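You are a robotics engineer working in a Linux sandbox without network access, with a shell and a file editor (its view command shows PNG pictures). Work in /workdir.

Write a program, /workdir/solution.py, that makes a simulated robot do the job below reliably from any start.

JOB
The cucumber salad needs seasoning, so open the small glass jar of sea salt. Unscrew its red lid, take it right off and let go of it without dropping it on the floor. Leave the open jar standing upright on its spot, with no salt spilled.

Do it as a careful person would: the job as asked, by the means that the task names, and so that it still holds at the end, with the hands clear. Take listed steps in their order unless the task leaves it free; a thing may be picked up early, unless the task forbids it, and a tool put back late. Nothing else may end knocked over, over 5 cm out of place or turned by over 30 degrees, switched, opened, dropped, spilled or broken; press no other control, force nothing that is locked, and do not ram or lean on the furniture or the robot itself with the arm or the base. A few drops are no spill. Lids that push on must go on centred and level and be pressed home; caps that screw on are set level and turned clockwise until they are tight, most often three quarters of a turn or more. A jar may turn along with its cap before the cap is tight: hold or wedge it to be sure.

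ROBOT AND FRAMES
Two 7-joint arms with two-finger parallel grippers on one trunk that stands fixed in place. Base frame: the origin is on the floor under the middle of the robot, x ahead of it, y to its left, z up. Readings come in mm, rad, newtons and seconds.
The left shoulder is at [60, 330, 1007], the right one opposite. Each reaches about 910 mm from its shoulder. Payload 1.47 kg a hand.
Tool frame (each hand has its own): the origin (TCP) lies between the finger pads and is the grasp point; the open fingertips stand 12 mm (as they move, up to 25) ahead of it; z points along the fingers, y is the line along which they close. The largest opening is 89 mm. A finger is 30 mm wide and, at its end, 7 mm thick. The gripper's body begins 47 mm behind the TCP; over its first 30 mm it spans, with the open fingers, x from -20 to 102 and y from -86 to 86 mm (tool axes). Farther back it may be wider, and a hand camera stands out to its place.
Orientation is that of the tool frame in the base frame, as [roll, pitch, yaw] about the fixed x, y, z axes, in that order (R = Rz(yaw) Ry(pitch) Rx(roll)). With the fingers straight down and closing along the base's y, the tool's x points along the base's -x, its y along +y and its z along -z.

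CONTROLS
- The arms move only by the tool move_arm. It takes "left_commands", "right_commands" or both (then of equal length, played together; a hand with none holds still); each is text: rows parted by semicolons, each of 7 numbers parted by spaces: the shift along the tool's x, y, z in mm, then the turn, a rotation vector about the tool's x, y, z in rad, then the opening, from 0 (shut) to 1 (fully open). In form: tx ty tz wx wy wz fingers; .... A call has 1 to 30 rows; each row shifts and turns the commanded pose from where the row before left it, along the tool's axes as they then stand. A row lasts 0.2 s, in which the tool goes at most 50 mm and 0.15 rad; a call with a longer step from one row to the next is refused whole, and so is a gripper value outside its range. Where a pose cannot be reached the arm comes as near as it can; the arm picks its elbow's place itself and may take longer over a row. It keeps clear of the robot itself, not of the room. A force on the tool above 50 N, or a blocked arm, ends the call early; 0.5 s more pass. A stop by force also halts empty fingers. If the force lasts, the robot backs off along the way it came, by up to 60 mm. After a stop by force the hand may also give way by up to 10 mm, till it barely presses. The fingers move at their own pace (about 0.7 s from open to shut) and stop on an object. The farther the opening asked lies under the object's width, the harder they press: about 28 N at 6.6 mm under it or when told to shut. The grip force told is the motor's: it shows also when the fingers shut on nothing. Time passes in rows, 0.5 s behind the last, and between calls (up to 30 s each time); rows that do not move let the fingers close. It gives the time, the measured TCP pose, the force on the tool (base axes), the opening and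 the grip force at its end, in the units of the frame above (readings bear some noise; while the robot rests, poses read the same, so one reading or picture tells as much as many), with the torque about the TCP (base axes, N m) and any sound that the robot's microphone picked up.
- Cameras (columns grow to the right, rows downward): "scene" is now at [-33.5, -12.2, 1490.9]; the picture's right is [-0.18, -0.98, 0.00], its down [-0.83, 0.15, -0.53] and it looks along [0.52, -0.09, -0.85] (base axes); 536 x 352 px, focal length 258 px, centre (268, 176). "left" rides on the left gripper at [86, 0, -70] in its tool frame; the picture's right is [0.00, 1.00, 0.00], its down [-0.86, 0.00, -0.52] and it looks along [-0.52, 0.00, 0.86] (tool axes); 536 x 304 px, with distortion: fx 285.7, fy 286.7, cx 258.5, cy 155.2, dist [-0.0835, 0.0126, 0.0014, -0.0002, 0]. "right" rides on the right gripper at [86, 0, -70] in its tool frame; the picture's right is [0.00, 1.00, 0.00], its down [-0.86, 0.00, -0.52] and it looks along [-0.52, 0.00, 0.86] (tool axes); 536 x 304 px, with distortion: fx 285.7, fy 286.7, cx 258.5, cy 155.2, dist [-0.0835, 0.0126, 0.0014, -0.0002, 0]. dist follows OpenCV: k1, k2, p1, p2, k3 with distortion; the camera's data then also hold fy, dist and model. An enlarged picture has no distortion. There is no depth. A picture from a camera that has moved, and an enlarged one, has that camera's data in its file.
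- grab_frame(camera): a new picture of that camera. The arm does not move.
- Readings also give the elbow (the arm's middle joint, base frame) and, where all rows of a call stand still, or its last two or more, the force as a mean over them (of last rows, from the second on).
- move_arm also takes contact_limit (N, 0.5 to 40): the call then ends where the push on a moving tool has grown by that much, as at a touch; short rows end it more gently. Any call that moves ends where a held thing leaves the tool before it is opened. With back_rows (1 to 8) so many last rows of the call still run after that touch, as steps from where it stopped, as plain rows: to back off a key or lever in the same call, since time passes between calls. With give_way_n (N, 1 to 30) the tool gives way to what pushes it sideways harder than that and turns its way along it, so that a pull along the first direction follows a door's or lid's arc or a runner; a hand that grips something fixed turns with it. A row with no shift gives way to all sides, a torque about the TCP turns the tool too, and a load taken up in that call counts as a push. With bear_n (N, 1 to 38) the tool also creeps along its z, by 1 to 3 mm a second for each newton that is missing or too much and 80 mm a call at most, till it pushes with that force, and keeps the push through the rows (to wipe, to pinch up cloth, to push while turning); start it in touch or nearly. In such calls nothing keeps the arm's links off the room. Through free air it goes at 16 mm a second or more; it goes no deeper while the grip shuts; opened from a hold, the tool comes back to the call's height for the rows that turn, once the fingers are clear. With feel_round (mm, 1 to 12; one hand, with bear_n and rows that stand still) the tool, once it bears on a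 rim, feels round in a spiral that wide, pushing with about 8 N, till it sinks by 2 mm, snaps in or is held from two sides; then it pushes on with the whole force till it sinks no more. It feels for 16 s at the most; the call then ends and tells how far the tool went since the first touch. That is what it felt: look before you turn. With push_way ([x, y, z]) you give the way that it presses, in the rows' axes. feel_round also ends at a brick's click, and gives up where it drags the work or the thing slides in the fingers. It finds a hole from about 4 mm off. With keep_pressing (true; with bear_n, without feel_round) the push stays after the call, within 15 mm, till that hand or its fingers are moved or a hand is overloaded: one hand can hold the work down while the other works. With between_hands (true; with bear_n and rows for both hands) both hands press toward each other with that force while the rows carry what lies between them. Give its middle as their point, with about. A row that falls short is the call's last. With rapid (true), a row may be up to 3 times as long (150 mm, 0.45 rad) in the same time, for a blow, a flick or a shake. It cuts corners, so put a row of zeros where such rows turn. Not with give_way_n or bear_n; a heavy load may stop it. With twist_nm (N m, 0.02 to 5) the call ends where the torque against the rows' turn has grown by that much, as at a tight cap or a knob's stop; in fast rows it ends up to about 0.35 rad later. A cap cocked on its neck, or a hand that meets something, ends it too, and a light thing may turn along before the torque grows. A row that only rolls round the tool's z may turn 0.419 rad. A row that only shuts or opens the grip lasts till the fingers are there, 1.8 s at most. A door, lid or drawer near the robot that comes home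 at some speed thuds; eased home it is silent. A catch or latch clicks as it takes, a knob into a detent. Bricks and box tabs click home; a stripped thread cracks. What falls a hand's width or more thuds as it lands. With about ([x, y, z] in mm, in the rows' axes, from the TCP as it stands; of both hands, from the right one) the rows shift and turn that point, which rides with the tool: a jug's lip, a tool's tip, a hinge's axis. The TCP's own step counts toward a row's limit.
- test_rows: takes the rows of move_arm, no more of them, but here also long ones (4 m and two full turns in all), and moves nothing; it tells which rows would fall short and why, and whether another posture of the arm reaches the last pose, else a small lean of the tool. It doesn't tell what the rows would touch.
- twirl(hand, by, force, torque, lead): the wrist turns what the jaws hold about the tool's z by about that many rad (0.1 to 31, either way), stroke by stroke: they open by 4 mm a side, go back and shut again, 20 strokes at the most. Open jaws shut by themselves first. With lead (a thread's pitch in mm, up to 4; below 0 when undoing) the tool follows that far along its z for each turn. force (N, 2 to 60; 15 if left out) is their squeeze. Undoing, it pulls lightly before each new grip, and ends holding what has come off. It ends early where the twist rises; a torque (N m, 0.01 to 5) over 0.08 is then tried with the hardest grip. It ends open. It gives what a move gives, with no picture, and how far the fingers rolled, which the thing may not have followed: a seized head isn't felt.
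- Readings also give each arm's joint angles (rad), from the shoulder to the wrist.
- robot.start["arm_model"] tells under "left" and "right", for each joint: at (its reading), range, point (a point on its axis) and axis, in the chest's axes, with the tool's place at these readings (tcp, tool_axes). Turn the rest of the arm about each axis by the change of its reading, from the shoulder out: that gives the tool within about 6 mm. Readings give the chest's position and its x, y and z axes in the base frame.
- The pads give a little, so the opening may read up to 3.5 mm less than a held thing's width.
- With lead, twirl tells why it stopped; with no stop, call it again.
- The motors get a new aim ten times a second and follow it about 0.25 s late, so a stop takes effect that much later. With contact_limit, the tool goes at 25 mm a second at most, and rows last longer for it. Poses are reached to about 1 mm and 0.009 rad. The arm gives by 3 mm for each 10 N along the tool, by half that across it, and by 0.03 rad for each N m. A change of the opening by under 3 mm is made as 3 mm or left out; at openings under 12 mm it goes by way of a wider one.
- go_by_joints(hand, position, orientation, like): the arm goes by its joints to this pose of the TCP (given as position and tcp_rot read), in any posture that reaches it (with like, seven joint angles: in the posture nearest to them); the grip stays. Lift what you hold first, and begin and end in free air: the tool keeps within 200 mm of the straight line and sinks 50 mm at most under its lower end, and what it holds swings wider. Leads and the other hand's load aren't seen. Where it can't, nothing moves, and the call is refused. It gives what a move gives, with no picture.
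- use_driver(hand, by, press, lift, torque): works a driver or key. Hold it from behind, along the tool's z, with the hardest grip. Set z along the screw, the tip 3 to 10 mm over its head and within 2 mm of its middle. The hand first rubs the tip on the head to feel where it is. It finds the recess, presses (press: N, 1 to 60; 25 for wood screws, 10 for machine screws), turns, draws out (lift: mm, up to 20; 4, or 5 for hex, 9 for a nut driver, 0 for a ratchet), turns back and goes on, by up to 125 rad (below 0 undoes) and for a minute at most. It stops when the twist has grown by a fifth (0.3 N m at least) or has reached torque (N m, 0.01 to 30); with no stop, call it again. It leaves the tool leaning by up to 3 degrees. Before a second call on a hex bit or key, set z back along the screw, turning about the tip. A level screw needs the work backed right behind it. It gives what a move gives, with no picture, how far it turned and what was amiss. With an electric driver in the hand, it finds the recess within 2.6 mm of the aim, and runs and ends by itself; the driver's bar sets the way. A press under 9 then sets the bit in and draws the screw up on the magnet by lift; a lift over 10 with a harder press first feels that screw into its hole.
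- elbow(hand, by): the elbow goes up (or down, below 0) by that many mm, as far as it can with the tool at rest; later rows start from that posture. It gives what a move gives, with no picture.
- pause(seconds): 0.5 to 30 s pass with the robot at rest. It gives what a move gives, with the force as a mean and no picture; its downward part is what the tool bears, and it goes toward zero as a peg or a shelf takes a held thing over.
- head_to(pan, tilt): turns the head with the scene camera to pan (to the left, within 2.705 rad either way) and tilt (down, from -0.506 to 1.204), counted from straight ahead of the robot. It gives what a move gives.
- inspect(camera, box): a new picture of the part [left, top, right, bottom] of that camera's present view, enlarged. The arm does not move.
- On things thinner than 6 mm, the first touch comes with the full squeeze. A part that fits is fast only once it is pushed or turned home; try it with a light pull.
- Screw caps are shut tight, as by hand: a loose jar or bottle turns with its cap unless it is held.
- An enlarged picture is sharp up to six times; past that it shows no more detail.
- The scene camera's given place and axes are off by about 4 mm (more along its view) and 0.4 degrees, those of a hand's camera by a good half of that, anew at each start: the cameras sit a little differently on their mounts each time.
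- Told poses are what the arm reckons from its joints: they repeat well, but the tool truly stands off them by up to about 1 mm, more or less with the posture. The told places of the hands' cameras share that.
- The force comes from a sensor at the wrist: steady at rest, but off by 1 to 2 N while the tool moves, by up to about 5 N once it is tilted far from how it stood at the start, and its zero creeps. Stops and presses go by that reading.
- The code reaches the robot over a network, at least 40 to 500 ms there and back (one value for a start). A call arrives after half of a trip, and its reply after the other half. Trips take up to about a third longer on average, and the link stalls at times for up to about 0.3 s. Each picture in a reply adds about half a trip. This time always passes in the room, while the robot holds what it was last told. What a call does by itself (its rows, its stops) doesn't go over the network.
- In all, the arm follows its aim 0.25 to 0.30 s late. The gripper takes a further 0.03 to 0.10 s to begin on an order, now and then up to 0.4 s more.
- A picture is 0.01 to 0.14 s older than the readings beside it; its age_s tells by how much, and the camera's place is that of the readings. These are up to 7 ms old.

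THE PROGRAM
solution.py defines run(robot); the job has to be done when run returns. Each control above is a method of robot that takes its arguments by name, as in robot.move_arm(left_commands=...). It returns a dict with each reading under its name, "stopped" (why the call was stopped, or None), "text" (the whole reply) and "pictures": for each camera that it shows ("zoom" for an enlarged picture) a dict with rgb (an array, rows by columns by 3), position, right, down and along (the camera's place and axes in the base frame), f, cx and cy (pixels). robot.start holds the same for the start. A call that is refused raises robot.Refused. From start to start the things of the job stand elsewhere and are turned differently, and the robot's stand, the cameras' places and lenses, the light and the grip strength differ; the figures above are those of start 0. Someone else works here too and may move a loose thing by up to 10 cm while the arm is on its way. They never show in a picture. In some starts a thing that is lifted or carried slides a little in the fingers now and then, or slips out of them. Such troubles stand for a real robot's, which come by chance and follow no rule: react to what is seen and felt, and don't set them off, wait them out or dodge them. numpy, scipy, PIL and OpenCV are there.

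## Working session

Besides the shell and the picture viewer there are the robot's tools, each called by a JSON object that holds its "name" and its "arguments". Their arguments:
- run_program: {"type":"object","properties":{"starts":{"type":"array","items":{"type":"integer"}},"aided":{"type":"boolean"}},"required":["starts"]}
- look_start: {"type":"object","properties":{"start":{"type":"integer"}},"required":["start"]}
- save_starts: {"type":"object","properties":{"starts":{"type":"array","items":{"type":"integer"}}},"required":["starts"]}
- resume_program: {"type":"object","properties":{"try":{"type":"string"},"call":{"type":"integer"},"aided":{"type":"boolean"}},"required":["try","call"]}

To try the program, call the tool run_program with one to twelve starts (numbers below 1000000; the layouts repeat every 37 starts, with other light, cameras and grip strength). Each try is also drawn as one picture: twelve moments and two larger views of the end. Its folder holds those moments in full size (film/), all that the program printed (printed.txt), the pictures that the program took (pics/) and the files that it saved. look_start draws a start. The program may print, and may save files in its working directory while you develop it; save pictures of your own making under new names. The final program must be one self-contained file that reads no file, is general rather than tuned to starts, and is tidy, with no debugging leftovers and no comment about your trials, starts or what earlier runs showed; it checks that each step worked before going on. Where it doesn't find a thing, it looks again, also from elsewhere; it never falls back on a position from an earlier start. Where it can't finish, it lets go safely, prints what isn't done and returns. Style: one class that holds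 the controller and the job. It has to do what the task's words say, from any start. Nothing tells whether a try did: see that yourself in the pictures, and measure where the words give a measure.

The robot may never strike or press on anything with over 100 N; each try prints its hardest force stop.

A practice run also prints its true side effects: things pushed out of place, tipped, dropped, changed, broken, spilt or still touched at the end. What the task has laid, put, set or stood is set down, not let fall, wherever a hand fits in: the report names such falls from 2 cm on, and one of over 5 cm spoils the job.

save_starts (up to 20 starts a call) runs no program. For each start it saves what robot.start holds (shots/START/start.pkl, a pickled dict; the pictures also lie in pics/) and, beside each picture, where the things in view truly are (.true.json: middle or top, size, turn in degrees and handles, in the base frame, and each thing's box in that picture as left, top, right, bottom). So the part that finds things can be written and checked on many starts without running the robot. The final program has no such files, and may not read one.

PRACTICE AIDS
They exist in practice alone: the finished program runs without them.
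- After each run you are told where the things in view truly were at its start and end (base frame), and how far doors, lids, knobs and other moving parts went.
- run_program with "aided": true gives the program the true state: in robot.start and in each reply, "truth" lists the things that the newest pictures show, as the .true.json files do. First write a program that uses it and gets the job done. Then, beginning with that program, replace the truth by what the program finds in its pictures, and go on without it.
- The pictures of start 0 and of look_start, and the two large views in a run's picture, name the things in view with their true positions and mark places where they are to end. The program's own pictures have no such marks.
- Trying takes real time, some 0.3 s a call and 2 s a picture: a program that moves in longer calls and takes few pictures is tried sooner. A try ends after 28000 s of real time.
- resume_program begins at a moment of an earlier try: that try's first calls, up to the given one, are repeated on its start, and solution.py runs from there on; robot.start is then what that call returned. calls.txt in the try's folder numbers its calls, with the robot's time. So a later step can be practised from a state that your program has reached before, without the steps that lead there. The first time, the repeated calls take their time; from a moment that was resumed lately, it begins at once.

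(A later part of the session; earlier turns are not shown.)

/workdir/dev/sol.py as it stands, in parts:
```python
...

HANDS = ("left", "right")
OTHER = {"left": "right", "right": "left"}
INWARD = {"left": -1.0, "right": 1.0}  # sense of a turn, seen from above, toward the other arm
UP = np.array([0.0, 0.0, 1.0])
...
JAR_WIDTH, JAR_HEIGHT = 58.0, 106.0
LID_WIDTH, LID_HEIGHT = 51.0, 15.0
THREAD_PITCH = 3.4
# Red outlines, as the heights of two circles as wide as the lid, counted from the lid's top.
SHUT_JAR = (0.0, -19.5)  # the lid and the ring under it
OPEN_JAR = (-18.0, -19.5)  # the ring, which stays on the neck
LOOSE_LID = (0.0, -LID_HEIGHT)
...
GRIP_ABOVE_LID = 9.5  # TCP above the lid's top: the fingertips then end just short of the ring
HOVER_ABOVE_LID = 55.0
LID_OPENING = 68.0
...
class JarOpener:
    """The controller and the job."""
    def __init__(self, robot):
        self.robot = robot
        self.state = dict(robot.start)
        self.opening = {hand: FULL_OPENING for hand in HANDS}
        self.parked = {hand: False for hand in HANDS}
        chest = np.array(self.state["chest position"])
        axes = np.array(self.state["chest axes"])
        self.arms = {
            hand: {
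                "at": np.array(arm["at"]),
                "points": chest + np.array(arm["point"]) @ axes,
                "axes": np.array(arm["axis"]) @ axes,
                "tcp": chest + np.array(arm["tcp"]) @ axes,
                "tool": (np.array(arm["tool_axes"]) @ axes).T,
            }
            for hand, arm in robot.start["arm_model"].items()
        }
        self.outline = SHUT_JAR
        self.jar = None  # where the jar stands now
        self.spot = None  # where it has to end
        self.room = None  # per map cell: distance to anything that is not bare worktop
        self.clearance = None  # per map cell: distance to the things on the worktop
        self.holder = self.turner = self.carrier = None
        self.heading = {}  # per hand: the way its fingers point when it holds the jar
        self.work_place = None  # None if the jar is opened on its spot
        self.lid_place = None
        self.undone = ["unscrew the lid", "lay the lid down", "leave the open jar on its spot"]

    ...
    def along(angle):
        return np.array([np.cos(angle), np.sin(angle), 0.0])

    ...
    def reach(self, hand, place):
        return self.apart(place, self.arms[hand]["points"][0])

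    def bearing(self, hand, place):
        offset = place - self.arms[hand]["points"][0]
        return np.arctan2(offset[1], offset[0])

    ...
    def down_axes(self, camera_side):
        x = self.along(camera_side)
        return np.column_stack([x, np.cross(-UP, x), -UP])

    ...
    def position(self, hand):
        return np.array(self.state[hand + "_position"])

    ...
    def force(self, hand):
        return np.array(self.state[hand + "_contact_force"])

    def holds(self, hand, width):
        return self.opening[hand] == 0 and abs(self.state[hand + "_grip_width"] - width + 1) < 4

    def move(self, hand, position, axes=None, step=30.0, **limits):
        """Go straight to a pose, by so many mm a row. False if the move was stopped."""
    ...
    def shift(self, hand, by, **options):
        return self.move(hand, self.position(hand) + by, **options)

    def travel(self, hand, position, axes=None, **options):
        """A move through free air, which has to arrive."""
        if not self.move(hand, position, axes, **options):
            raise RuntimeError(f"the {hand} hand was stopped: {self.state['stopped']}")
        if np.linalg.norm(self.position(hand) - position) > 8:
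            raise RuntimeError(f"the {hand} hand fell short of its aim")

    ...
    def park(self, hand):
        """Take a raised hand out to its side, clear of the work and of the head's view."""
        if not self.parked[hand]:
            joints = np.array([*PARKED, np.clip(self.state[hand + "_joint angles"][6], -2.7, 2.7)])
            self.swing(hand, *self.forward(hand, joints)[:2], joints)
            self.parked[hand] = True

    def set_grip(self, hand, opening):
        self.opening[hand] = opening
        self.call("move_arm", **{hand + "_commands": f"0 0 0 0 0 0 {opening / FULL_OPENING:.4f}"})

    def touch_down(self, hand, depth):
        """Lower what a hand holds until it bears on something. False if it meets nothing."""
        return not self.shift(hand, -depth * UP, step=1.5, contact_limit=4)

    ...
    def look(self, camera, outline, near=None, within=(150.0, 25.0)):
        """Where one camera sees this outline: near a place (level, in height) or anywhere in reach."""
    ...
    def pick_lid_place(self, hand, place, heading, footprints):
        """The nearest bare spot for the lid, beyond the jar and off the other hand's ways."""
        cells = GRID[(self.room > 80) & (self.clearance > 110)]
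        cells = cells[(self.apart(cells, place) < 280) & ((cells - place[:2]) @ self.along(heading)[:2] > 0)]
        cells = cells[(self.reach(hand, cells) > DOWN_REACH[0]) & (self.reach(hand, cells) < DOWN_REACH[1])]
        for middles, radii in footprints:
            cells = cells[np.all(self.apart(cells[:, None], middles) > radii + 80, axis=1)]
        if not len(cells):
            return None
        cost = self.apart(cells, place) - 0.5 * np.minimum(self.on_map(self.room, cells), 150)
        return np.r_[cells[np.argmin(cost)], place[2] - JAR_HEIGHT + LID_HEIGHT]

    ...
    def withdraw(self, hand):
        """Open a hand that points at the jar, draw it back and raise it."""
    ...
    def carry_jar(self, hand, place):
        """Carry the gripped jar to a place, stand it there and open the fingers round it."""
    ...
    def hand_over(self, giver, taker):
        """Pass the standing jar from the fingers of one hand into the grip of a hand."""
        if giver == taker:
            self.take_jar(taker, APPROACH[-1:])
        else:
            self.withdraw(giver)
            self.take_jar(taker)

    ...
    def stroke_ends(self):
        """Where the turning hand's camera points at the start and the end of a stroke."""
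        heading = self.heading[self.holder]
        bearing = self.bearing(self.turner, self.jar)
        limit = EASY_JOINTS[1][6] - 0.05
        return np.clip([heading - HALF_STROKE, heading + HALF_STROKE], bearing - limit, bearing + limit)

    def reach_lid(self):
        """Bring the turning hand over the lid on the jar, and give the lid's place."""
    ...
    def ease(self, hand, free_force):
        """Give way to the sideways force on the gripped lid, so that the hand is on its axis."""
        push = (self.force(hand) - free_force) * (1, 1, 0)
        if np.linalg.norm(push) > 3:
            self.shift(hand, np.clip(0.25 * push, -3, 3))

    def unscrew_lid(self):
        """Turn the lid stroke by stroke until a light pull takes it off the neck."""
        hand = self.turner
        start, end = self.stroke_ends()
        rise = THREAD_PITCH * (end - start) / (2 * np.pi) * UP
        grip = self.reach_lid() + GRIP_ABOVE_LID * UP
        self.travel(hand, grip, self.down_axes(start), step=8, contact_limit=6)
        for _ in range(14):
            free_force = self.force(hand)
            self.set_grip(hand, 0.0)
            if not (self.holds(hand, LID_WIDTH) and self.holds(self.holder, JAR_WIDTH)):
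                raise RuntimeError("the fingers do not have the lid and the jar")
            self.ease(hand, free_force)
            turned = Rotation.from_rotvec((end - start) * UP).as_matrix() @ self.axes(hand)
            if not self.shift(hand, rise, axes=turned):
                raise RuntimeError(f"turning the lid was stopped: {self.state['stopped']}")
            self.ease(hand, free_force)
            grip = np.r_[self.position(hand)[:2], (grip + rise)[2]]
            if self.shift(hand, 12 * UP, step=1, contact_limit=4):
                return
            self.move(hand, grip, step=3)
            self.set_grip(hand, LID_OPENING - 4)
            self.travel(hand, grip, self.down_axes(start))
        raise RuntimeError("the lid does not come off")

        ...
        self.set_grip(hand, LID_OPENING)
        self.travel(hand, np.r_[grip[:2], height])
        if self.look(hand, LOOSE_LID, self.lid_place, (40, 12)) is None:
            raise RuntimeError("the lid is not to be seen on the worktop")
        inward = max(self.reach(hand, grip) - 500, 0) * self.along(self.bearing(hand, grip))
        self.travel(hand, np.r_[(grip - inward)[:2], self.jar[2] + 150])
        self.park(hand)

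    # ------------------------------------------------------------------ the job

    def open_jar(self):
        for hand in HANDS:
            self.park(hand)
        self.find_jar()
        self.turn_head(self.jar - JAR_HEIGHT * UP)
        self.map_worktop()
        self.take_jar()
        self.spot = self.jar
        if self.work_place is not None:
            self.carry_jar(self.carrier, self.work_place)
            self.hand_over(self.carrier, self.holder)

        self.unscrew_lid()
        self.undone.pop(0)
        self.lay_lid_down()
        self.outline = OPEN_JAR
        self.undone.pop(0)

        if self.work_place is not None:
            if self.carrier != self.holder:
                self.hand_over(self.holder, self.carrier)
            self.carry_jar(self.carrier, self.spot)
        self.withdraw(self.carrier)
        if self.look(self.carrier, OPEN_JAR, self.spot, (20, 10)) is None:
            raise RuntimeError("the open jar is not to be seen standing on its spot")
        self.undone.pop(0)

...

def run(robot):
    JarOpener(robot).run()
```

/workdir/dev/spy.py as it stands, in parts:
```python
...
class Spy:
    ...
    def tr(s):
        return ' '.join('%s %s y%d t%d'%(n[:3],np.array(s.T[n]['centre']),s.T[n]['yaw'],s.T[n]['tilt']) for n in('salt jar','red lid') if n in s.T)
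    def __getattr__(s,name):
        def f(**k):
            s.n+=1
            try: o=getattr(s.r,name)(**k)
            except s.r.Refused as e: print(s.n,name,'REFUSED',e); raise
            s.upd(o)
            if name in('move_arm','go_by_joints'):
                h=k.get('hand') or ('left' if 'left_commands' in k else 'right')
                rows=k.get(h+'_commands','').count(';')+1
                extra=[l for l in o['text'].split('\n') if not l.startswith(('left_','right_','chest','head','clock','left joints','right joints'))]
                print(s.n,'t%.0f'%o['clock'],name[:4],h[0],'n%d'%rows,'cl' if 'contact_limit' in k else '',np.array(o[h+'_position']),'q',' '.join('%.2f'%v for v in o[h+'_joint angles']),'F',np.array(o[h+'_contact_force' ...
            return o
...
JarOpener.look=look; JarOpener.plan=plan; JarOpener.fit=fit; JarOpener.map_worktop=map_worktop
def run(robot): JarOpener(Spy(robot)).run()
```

```bash
cd /workdir; cut -c1-260 runs/005_start5/printed.txt; ls runs/005_start5
```

```text
1 t3 go_b l n1  [ 280.3  557.7 1250.5] q -0.74 -0.35 -0.04 1.54 -0.02 1.94 -2.47 F [ 0.   0.1 -0.4] Tz 0.00 w 88.8 0.1 | sal [472. -12. 971.] y-162 t0 red [ 472.  -12. 1019.] y-162 t0  
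2 t6 go_b r n1  [ 279.8 -557.1 1250.2] q -0.74 -0.35 -0.04 1.55 -0.01 1.94 -2.42 F [ 0.3  0.  -0.5] Tz 0.00 w 88.8 0.1 | sal [472. -12. 971.] y-162 t0 red [ 472.  -12. 1019.] y-162 t0  
    4 LOOK scene (0.0, -19.5) [ 475.7  -10.3 1034.5] err [3.7 1.7 8.7] [ 485.  -11. 1028.]:1.00 [ 476.  -10. 1035.]:1.00
    PLAN holder left carrier left {'left': -83} work None lid [ 540.  -130.   943.5] 0.0s
7 t11 go_b l n1  [ 456.   138.  1183.5] q -0.10 -0.35 -0.02 2.29 1.42 1.50 -1.93 F [-4.2  1.5  2.7] Tz 0.48 w 88.8 0.1 | sal [472. -12. 971.] y-162 t0 red [ 472.  -12. 1019.] y-162 t0  
    9 LOOK left (0.0, -19.5) [ 470.5  -14.2 1026. ] err [-1.5 -2.2  0.2] [ 471.  -13. 1027.]:1.00 [ 471.  -14. 1026.]:1.00
10 t13 move l n6  [ 454.4  119.9 1065.4] q -0.07 -0.21 0.01 2.46 1.49 1.42 -2.24 F [-4.2  1.6  2.8] Tz 0.50 w 88.8 0.2 | sal [472. -12. 971.] y-162 t0 red [ 472.  -12. 1019.] y-162 t0  
    12 LOOK left (0.0, -19.5) [ 470.6  -13.2 1026.9] err [-1.4 -1.2  1.1] [ 470.  -13. 1027.]:1.00 [ 471.  -13. 1027.]:1.00
13 t19 move l n5 cl [456.4  95.4 975.7] q -0.02 -0.01 0.05 2.50 1.60 1.35 -2.48 F [-4.6  1.7  2.5] Tz 0.55 w 88.8 0.0 | sal [472. -12. 971.] y-162 t0 red [ 472.  -12. 1019.] y-162 t0  
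    14 LOOK left (0.0, -19.5) [ 470.6  -12.1 1027.1] err [-1.4 -0.1  1.3] [ 471.  -12. 1027.]:1.00
15 t22 move l n3 cl [463.7  42.7 976.3] q 0.06 0.03 0.13 2.45 1.73 1.25 -2.48 F [-4.3  1.6  2.6] Tz 0.51 w 88.8 0.0 | sal [472. -12. 971.] y-162 t0 red [ 472.  -12. 1019.] y-162 t0  
    16 LOOK left (0.0, -19.5) [ 470.4  -12.1 1026.9] err [-1.6 -0.1  1.1] [ 470.  -12. 1027.]:1.00
17 t25 move l n3 cl [469.1  -6.5 976.4] q 0.13 0.09 0.20 2.38 1.82 1.16 -2.49 F [-4.7  1.4  2.8] Tz 0.57 w 88.8 0.0 | sal [472. -12. 971.] y-162 t0 red [ 472.  -12. 1019.] y-162 t0  
    18 LOOK left (0.0, -19.5) [ 470.4  -12.3 1026.6] err [-1.6 -0.3  0.8] [ 470.  -12. 1027.]:1.00
19 t26 move l n1 cl [470.3  -6.2 975.1] q 0.12 0.09 0.20 2.38 1.82 1.16 -2.49 F [-4.3  1.4  2.6] Tz 0.52 w 88.8 0.1 | sal [472. -12. 971.] y-162 t0 red [ 472.  -12. 1019.] y-162 t0  
20 t28 move l n1  [470.6  -6.1 975.4] q 0.12 0.09 0.19 2.38 1.82 1.16 -2.49 F [-4.1  1.5  3. ] Tz 0.53 w 56.4 28.1 | sal [471. -12. 972.] y-162 t0 red [ 471.  -12. 1019.] y-162 t0  
    21 LOOK left (0.0, -19.5) [ 469.9  -12.2 1026.5] err [-1.1 -0.2 -0.3] [ 470.  -12. 1026.]:1.00
22 t35 go_b r n1  [ 455.   -23.5 1176.2] q 0.58 0.17 0.09 1.23 -0.02 1.75 2.72 F [ 0.1 -0.5  0. ] Tz 0.00 w 88.8 0.1 | sal [471. -12. 972.] y-162 t0 red [ 471.  -12. 1019.] y-162 t0  
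23 t36 move r n4  [ 469.7  -12.8 1082.9] q 0.58 0.14 0.09 1.54 -0.01 1.46 2.72 F [-0.2 -0.2  0.5] Tz 0.00 w 67.9 0.1 | sal [471. -12. 972.] y-162 t0 red [ 471.  -12. 1019.] y-162 t0  
    24 LOOK left (0.0, -19.5) [ 469.6  -12.1 1026.5] err [-1.4 -0.1 -0.3] [ 470.  -12. 1027.]:1.00
    25 LOOK right (0.0, -19.5) [ 471.2  -12.2 1026.2] err [ 0.2 -0.2 -0.6] [ 471.  -12. 1026.]:1.00
26 t40 move r n6 cl [ 471.   -11.8 1034.7] q 0.57 0.14 0.09 1.68 -0.01 1.33 2.72 F [ 0.  -0.4  0.1] Tz 0.01 w 67.9 0.0 | sal [471. -12. 972.] y-162 t0 red [ 471.  -12. 1019.] y-162 t0  
27 t41 move r n1  [ 470.9  -11.8 1034.9] q 0.57 0.14 0.09 1.68 -0.01 1.33 2.72 F [ 0.  -0.5  0. ] Tz 0.01 w 50.4 28.4 | sal [471. -12. 972.] y-162 t0 red [ 471.  -12. 1019.] y-162 t0  
28 t44 move r n9  [ 471.1  -12.2 1035.6] q 0.51 0.14 0.16 1.68 -0.02 1.33 1.51 F [ 0.3 -0.1 -0.1] Tz -0.05 w 50.4 28.3 | sal [471. -12. 972.] y-162 t0 red [ 471.  -12. 1020.] y-92 t0  
29 t46 move r n12 cl [ 470.8  -12.3 1035.7] q 0.51 0.14 0.16 1.68 -0.02 1.33 1.51 F [ 0.  -0.1 -1.8] Tz -0.02 w 50.4 27.9 | sal [471. -12. 972.] y-162 t0 red [ 471.  -12. 1020.] y-92 t0 | STOP stopped in row 5 (right hand): the force on the tool changed by as 
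30 t46 move r n1  [ 471.4  -12.3 1035.8] q 0.51 0.14 0.16 1.67 -0.02 1.33 1.51 F [-0.9 -0.4 -2.4] Tz -0.01 w 50.4 27.7 | sal [471. -12. 972.] y-162 t0 red [ 472.  -12. 1020.] y-92 t0  
31 t48 move r n1  [ 471.5  -11.5 1036.7] q 0.51 0.14 0.16 1.67 -0.02 1.33 1.51 F [ 0.  -0.4  0. ] Tz 0.01 w 63.6 0.0 | sal [471. -12. 972.] y-162 t0 red [ 471.  -12. 1020.] y-92 t0  
32 t50 move r n9  [ 470.9  -12.4 1036.9] q 0.57 0.14 0.10 1.67 -0.01 1.33 2.72 F [-0.2 -0.4  0. ] Tz 0.01 w 63.6 0.1 | sal [471. -12. 972.] y-162 t0 red [ 471.  -12. 1020.] y-92 t0  
33 t52 move r n1  [ 470.5  -12.3 1037.3] q 0.57 0.14 0.10 1.68 -0.01 1.33 2.72 F [-0.9 -0.2  0. ] Tz -0.01 w 49.9 28.0 | sal [471. -13. 972.] y-162 t0 red [ 471.  -13. 1020.] y-92 t0  
34 t55 move r n9  [ 470.9  -12.3 1037.9] q 0.50 0.14 0.17 1.67 -0.02 1.34 1.51 F [-0.6 -0.3  0.2] Tz -0.02 w 49.9 27.8 | sal [471. -13. 972.] y-162 t0 red [ 471.  -13. 1021.] y-22 t0  
35 t56 move r n12 cl [ 470.8  -12.5 1038.8] q 0.50 0.14 0.17 1.67 -0.02 1.34 1.51 F [ 0.2 -0.2 -2.4] Tz -0.01 w 49.9 27.3 | sal [471. -13. 972.] y-162 t0 red [ 471.  -13. 1021.] y-22 t0 | STOP stopped in row 5 (right hand): the force on the tool changed by as 
36 t57 move r n1  [ 470.9  -12.4 1038. ] q 0.50 0.14 0.17 1.67 -0.02 1.34 1.51 F [-0.6 -0.5  0.3] Tz 0.00 w 49.9 27.2 | sal [471. -13. 972.] y-162 t0 red [ 471.  -13. 1021.] y-22 t0  
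37 t58 move r n1  [ 470.9  -12.4 1037. ] q 0.50 0.14 0.17 1.67 -0.02 1.33 1.51 F [ 0.2 -0.1 -0.2] Tz 0.00 w 64.1 0.2 | sal [471. -13. 972.] y-162 t0 red [ 471.  -13. 1021.] y-22 t0  
38 t61 move r n9  [ 471.1  -12.1 1037.5] q 0.56 0.14 0.11 1.67 -0.02 1.33 2.72 F [ 0.  -0.5 -0.3] Tz 0.00 w 64.1 0.1 | sal [471. -13. 972.] y-162 t0 red [ 471.  -13. 1021.] y-22 t0  
39 t63 move r n1  [ 470.9  -12.1 1037.4] q 0.56 0.14 0.11 1.67 -0.01 1.33 2.72 F [-0.1 -0.4 -0.2] Tz 0.00 w 50.4 27.8 | sal [471. -13. 972.] y-162 t0 red [ 471.  -13. 1021.] y-22 t0  
40 t65 move r n9  [ 470.7  -12.  1038.4] q 0.49 0.14 0.18 1.67 -0.03 1.33 1.51 F [-1.1 -0.6  0.2] Tz -0.03 w 50.4 28.0 | sal [472. -13. 972.] y-162 t0 red [ 471.  -13. 1022.] y48 t0  
41 t67 move r n12 cl [ 470.7  -12.4 1039.5] q 0.49 0.14 0.18 1.67 -0.03 1.34 1.51 F [-0.6 -0.4 -1.9] Tz -0.01 w 50.4 27.6 | sal [471. -13. 974.] y-162 t0 red [ 471.  -13. 1023.] y48 t0 | STOP stopped in row 5 (right hand): the force on the tool changed by as m
42 t68 move r n1  [ 470.8  -11.9 1038.7] q 0.50 0.14 0.18 1.67 -0.03 1.34 1.51 F [-1.  -1.3  0.8] Tz 0.00 w 50.4 27.8 | sal [471. -13. 973.] y-162 t0 red [ 471.  -13. 1022.] y48 t0  
43 t69 move r n1  [ 470.8  -12.1 1038.3] q 0.49 0.14 0.18 1.67 -0.03 1.33 1.51 F [-0.1 -0.5 -0.3] Tz 0.00 w 63.6 0.1 | sal [471. -14. 974.] y-162 t0 red [ 471.  -14. 1023.] y48 t0  
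44 t72 move r n9  [ 470.9  -11.9 1037.3] q 0.56 0.14 0.11 1.68 -0.02 1.33 2.73 F [ 0.  -0.3  0.1] Tz 0.01 w 63.6 0.0 | sal [471. -13. 973.] y-162 t0 red [ 471.  -13. 1023.] y48 t0  
45 t73 move r n1  [ 471.4  -12.2 1037.5] q 0.55 0.14 0.11 1.67 -0.02 1.33 2.73 F [ 0.4 -0.3  0. ] Tz 0.00 w 50.9 27.5 | sal [471. -13. 973.] y-162 t0 red [ 471.  -13. 1023.] y48 t0  
46 t76 move r n9  [ 470.8  -12.3 1038.1] q 0.49 0.14 0.18 1.67 -0.02 1.33 1.51 F [-0.6 -0.6  0. ] Tz 0.01 w 50.9 27.7 | sal [471. -13. 973.] y-162 t0 red [ 472.  -13. 1024.] y118 t0  
47 t79 move r n12 cl [ 470.8  -11.9 1050.1] q 0.49 0.14 0.18 1.64 -0.02 1.37 1.51 F [ 0.1 -0.3 -0.3] Tz 0.01 w 50.9 27.4 | sal [471. -13. 973.] y-162 t0 red [ 472.  -13. 1036.] y118 t0  
48 t80 move r n1  [ 471.1  -12.  1063.6] q 0.49 0.14 0.18 1.59 -0.02 1.41 1.51 F [-0.1 -0.2 -0.4] Tz 0.00 w 50.9 27.6 | sal [471. -13. 973.] y-162 t0 red [ 472.  -13. 1049.] y118 t0  
49 t82 move r n7  [ 539.6 -129.8 1064.8] q 0.36 0.14 0.04 1.59 -0.01 1.41 1.84 F [ 0.1  0.1 -0.5] Tz 0.00 w 50.9 28.1 | sal [471. -13. 973.] y-162 t0 red [ 540. -131. 1051.] y83 t0  
50 t84 move r n5  [ 540.6 -129.5  964.5] q 0.36 0.17 0.04 1.84 -0.01 1.13 1.85 F [ 0.4 -0.3 -0.3] Tz 0.00 w 50.9 27.6 | sal [471. -13. 973.] y-162 t0 red [ 541. -131.  950.] y83 t0  
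51 t88 move r n15 cl [ 540.6 -129.6  942.9] q 0.36 0.19 0.04 1.88 -0.01 1.08 1.85 F [-0.2 -0.3  0.8] Tz 0.00 w 50.9 28.2 | sal [471. -13. 973.] y-162 t0 red [ 541. -131.  929.] y83 t0  
Stopped, as the lid met no worktop. Not done: lay the lid down, leave the open jar on its spot.
calls.txt
film
film.png
map.npz
map.png
pics
printed.txt
solution.py
```

View /workdir/runs/005_start5/film.png

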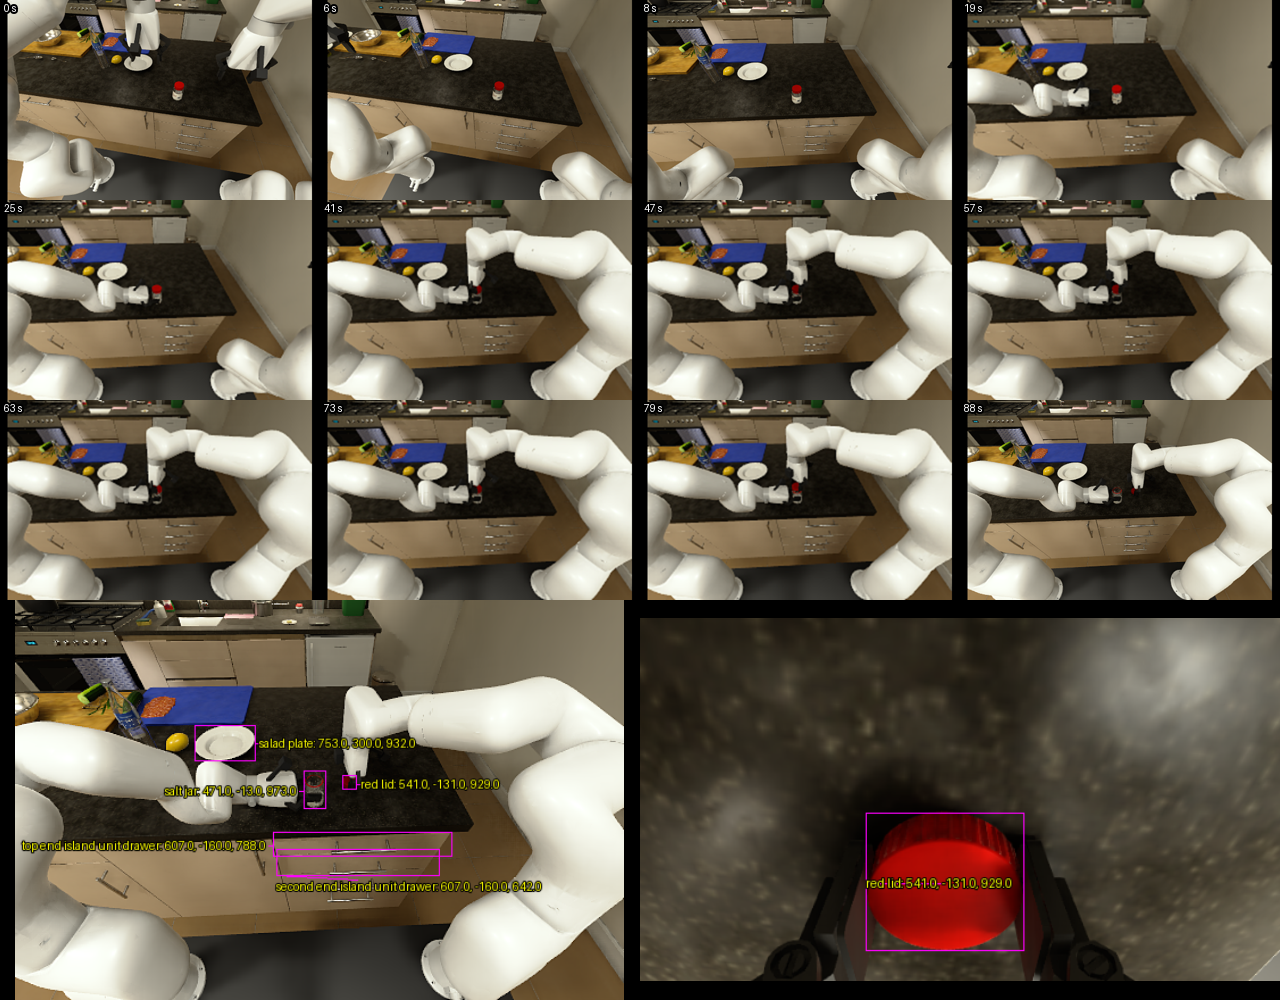

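```bash
cd /workdir; python - <<'E'
s=open('dev/sol.py').read()
def rep(old,new):
    global s
    assert s.count(old)==1,(s.count(old),old)
    s=s.replace(old,new)
rep("return np.r_[cells[np.argmin(cost)], place[2] - JAR_HEIGHT + LID_HEIGHT]","return cells[np.argmin(cost)]")
a=s.index("    def unscrew_lid(self):"); b=s.index("    # ------------------------------------------------------------------ the job")
s=s[:a]+'''    def unscrew_lid(self, least_turn):
        """Turn the lid stroke by stroke, by so much at least, until a light pull takes it off."""
        hand = self.turner
        start, end = self.stroke_ends()
        rise = THREAD_PITCH * (end - start) / (2 * np.pi) * UP
        grip = self.reach_lid() + GRIP_ABOVE_LID * UP
        self.travel(hand, grip, self.down_axes(start), step=8, contact_limit=6)
        for stroke in range(1, 15):
            free_force = self.force(hand)
            self.set_grip(hand, 0.0)
            if not (self.holds(hand, LID_WIDTH) and self.holds(self.holder, JAR_WIDTH)):
                raise RuntimeError("the fingers do not have the lid and the jar")
            self.ease(hand, free_force)
            turned = Rotation.from_rotvec((end - start) * UP).as_matrix() @ self.axes(hand)
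            if not self.shift(hand, rise, axes=turned):
                raise RuntimeError(f"turning the lid was stopped: {self.state['stopped']}")
            self.ease(hand, free_force)
            grip = np.r_[self.position(hand)[:2], (grip + rise)[2]]
            if stroke * (end - start) >= least_turn:
                if self.shift(hand, 12 * UP, step=1, contact_limit=4) or not self.holds(hand, LID_WIDTH):
                    return
                self.move(hand, grip, step=3)
            self.set_grip(hand, LID_OPENING - 4)
            self.travel(hand, grip, self.down_axes(start))
        raise RuntimeError("the lid does not come off")

    def lay_lid_down(self):
        """Take the lid aside, set it on the worktop and raise the open hand."""
        hand = self.turner
        height = self.jar[2] + GRIP_ABOVE_LID + 25
        low = self.jar[2] - JAR_HEIGHT + LID_HEIGHT + GRIP_ABOVE_LID + 15
        way = ((np.r_[self.position(hand)[:2], height], None),
               (np.r_[self.lid_place, height], self.down_axes(self.heading[self.holder])),
               (np.r_[self.lid_place, low], None))
        for point, axes in way:
            if self.holds(hand, LID_WIDTH):
                self.move(hand, point, axes, step=20)
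        if self.holds(hand, LID_WIDTH) and not self.touch_down(hand, 30):
            raise RuntimeError("the lid met no worktop")
        self.set_grip(hand, LID_OPENING)
        self.travel(hand, np.r_[self.position(hand)[:2], self.jar[2] + HOVER_ABOVE_LID])

    def remove_lid(self):
        """Take the lid off. One that slips back onto the neck is taken off again."""
        for least_turn in (THREAD_TURN, 0.0, 0.0, 0.0):
            self.unscrew_lid(least_turn)
            self.lay_lid_down()
            if self.look(self.holder, OPEN_JAR, self.jar, (12, 8)) is not None:
                self.outline = OPEN_JAR
                return
        raise RuntimeError("the jar's mouth is still covered")

    def leave_lid(self):
        """Take the turning hand away, and see that the lid lies on the worktop."""
        hand = self.turner
        aim = np.r_[self.lid_place, self.jar[2] - JAR_HEIGHT + LID_HEIGHT]
        seen = self.look(hand, LOOSE_LID, aim, (400, 12))
        place = self.position(hand)
        inward = max(self.reach(hand, place) - 500, 0) * self.along(self.bearing(hand, place))
        self.travel(hand, np.r_[(place - inward)[:2], self.jar[2] + 150])
        self.park(hand)
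        return seen is not None or self.look("scene", LOOSE_LID, aim, (600, 30)) is not None

'''+s[b:]
a=s.index("        self.unscrew_lid()\n        self.undone.pop(0)"); b=s.index("def run(robot):")
s=s[:a]+'''        self.remove_lid()
        self.undone.remove(TAKE_OFF)
        if self.leave_lid():
            self.undone.remove(LAY_DOWN)

        if self.work_place is None or self.carrier != self.holder:
            self.touch_down(self.holder, 6)
        if self.work_place is not None:
            if self.carrier != self.holder:
                self.hand_over(self.holder, self.carrier)
            self.carry_jar(self.carrier, self.spot)
        self.withdraw(self.carrier)
        if self.look(self.carrier, OPEN_JAR, self.spot, (20, 10)) is None:
            raise RuntimeError("the open jar is not to be seen standing on its spot")
        self.undone.remove(STAND)

    def let_go(self):
        """Set down whatever the hands hold, open them and draw them clear."""
        for hand in (self.turner, self.holder):
            if hand is None or self.parked[hand]:
                continue
            try:
                if self.holds(hand, LID_WIDTH) or self.holds(hand, JAR_WIDTH):
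                    self.touch_down(hand, JAR_HEIGHT + 40)
                if self.axes(hand)[2, 2] > -0.9:
                    self.withdraw(hand)
                else:
                    self.set_grip(hand, LID_OPENING)
                    self.move(hand, np.r_[self.position(hand)[:2], self.jar[2] + 100])
            except (RuntimeError, self.robot.Refused) as trouble:
                print(f"The {hand} hand is not clear, as {trouble}.")

    def run(self):
        try:
            self.open_jar()
        except (RuntimeError, self.robot.Refused) as trouble:
            print(f"Stopped, as {trouble}.")
            self.let_go()
        if self.undone:
            print(f"Not done, or not seen to be done: {', '.join(self.undone)}.")
        else:
            print("The jar stands open on its spot and its lid lies on the worktop.")


'''+s[b:]
rep('''self.undone = ["unscrew the lid", "lay the lid down", "leave the open jar on its spot"]''','''self.undone = [TAKE_OFF, LAY_DOWN, STAND]''')
rep('''HANDS = ("left", "right")
''','''TAKE_OFF, LAY_DOWN, STAND = "take the lid off", "lay it on the worktop", "leave the open jar on its spot"

HANDS = ("left", "right")
''')
rep('''THREAD_PITCH = 3.4
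''','''THREAD_PITCH, THREAD_TURN = 3.4, 1.5 * np.pi
''')
open('dev/sol.py','w').write(s)
s=open('dev/spy.py').read()
rep('''extra=[l for l in o['text'].split('\\n') if not l.startswith(('left_','right_','chest','head','clock','left joints','right joints'))]''',
'''extra=[l for l in o['text'].split('\\n') if not l.startswith(('left_','right_','chest','head','clock','left joints','right joints','stopped'))]; g=OTHER[h]''')
rep('''o[h+'_grip_force'],'|',s.tr(),'| STOP %s'%o['stopped'] if o['stopped'] else '',extra or '')''',
'''o[h+'_grip_force'],'| oth',np.array(o[g+'_contact_force']) if o[g+'_grip_force']>5 else '','|',s.tr(),'| STOP %s'%o['stopped'].split('; the commanded')[0].replace('the force on the tool changed by as much as was asked','touch') if o['stopped'] else '',extra or '')''')
rep('''def run(robot): JarOpener(Spy(robot)).run()''','''def run(robot):
    import builtins,io
    log=open('log.txt','w'); real=builtins.print
    def pr(*a,**k):
        real(*a,file=log); t=' '.join(str(x) for x in a)
        if not (isinstance(a[0],int) or 'LOOK' in t) or ('STOP' in t and 'touch' not in t) or 'REFUSED' in t or ('LOOK' in t and 'None' in t) or "['" in t: real(t[:330])
    globals()['print']=pr
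    try: JarOpener(Spy(robot)).run()
    finally: log.close()''')
open('dev/spy.py','w').write(s)
E
cat dev/sol.py dev/spy.py > solution.py; python -c "import solution"
```

```text
(no output)
```

{"name": "run_program", "arguments": {"starts": [0,1,4,6,25,2], "aided": true}}

```text
start 0: the program ran to its end; ended at 87 s after 60 calls; force stops 0; side effects: none; picture: runs/006_start0/film.png
truly, at the start (base frame, mm): salt jar middle [376.0, -111.0, 971.0], turned 155.0 degrees; red lid middle [376.0, -111.0, 1019.0], turned 155.0 degrees; top end island unit drawer middle [557.0, -60.0, 788.0], slid to 0.0 (shut 0.0, open 475.0)
truly, at the end (base frame, mm): salt jar middle [374.0, -112.0, 971.0], turned 154.0 degrees; red lid middle [511.0, -119.0, 927.0], turned 40.0 degrees; top end island unit drawer middle [557.0, -60.0, 788.0], slid to 0.0 (shut 0.0, open 475.0)
truly, parts that move: top end island unit drawer slides from 0 (shut) to 475 (open) mm: 0 at the start, 0 to 0 on the way, 0 at the end; second end island unit drawer slides from 0 (shut) to 475 (open) mm: 0 at the start, 0 to 0 on the way, 0 at the end
    PLAN holder left carrier left {'left': -82} work None lid [ 510. -120.] 0.0s
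The jar stands open on its spot and its lid lies on the worktop.

start 1: the program ran to its end; ended at 95 s after 59 calls; force stops 0; side effects: none; picture: runs/006_start1/film.png
truly, at the start (base frame, mm): salt jar middle [583.0, -281.0, 971.0], turned 53.0 degrees; red lid middle [583.0, -281.0, 1019.0], turned 53.0 degrees
truly, at the end (base frame, mm): salt jar middle [584.0, -281.0, 971.0], turned 54.0 degrees; red lid middle [461.0, -350.0, 927.0], turned -61.0 degrees; top end island unit drawer middle [607.0, -160.0, 788.0], slid to 0.0 (shut 0.0, open 475.0)
truly, parts that move: top end island unit drawer slides from 0 (shut) to 475 (open) mm: 0 at the start, 0 to 0 on the way, 0 at the end; second end island unit drawer slides from 0 (shut) to 475 (open) mm: 0 at the start, 0 to 0 on the way, 0 at the end
    PLAN holder left carrier left {'left': -79} work None lid [ 460. -350.] 0.0s
The jar stands open on its spot and its lid lies on the worktop.

start 4: the program ran to its end; ended at 131 s after 71 calls; force stops 0; side effects: none; picture: runs/006_start4/film.png
truly, at the start (base frame, mm): salt jar middle [821.0, -65.0, 971.0], turned 77.0 degrees
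truly, at the end (base frame, mm): salt jar middle [822.0, -63.0, 971.0], turned 79.0 degrees; salad plate middle [803.0, 350.0, 932.0], turned -90.0 degrees; top end island unit drawer middle [657.0, -110.0, 788.0], slid to 0.0 (shut 0.0, open 475.0); red lid middle [581.0, -271.0, 927.0], turned -37.0 degrees
truly, parts that move: top end island unit drawer slides from 0 (shut) to 475 (open) mm: 0 at the start, 0 to 0 on the way, 0 at the end; second end island unit drawer slides from 0 (shut) to 475 (open) mm: 0 at the start, 0 to 0 on the way, 0 at the end
    PLAN holder left carrier left {'left': -55} work [ 620.  -140.  1021.1] lid [ 580. -270.] 0.0s
The jar stands open on its spot and its lid lies on the worktop.

start 6: the program ran to its end; ended at 7 s after 6 calls; force stops 0; side effects: none; picture: runs/006_start6/film.png
truly, at the start (base frame, mm): salt jar middle [537.0, 425.0, 971.0], turned -111.0 degrees; red lid middle [537.0, 425.0, 1019.0], turned -111.0 degrees
truly, at the end (base frame, mm): salt jar middle [537.0, 425.0, 971.0], turned -111.0 degrees; red lid middle [537.0, 425.0, 1019.0], turned -111.0 degrees; salad plate middle [285.0, 851.0, 932.0], turned -45.0 degrees
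Stopped, as there is no free place where both hands reach the jar.
Not done, or not seen to be done: take the lid off, lay it on the worktop, leave the open jar on its spot.

start 25: the program ran to its end; ended at 96 s after 64 calls; force stops 0; side effects: none; picture: runs/006_start25/film.png
truly, at the start (base frame, mm): salt jar middle [358.0, -54.0, 971.0], turned -176.0 degrees; red lid middle [358.0, -54.0, 1019.0], turned -176.0 degrees
truly, at the end (base frame, mm): salt jar middle [359.0, -54.0, 971.0], turned -175.0 degrees; red lid middle [480.0, -111.0, 927.0], turned 62.0 degrees
truly, parts that move: top end island unit drawer slides from 0 (shut) to 475 (open) mm: 0 at the start, 0 to 0 on the way, 0 at the end; second end island unit drawer slides from 0 (shut) to 475 (open) mm: 0 at the start, 0 to 0 on the way, 0 at the end
    PLAN holder left carrier left {'left': -99} work None lid [ 480. -110.] 0.0s
The jar stands open on its spot and its lid lies on the worktop.

start 2: the program ran to its end; ended at 136 s after 72 calls; force stops 0; side effects: none; picture: runs/006_start2/film.png
truly, at the start (base frame, mm): salt jar middle [649.0, -105.0, 971.0], turned 131.0 degrees; red lid middle [649.0, -105.0, 1019.0], turned 131.0 degrees
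truly, at the end (base frame, mm): salt jar middle [650.0, -105.0, 971.0], turned 130.0 degrees; red lid middle [510.0, -219.0, 927.0], turned 15.0 degrees; top end island unit drawer middle [607.0, -60.0, 788.0], slid to 0.0 (shut 0.0, open 475.0)
truly, parts that move: top end island unit drawer slides from 0 (shut) to 475 (open) mm: 0 at the start, 0 to 0 on the way, 0 at the end; second end island unit drawer slides from 0 (shut) to 475 (open) mm: 0 at the start, 0 to 0 on the way, 0 at the end
    PLAN holder left carrier left {'left': -71} work [ 620.  -140.  1022.6] lid [ 510. -220.] 0.0s
The jar stands open on its spot and its lid lies on the worktop.
```

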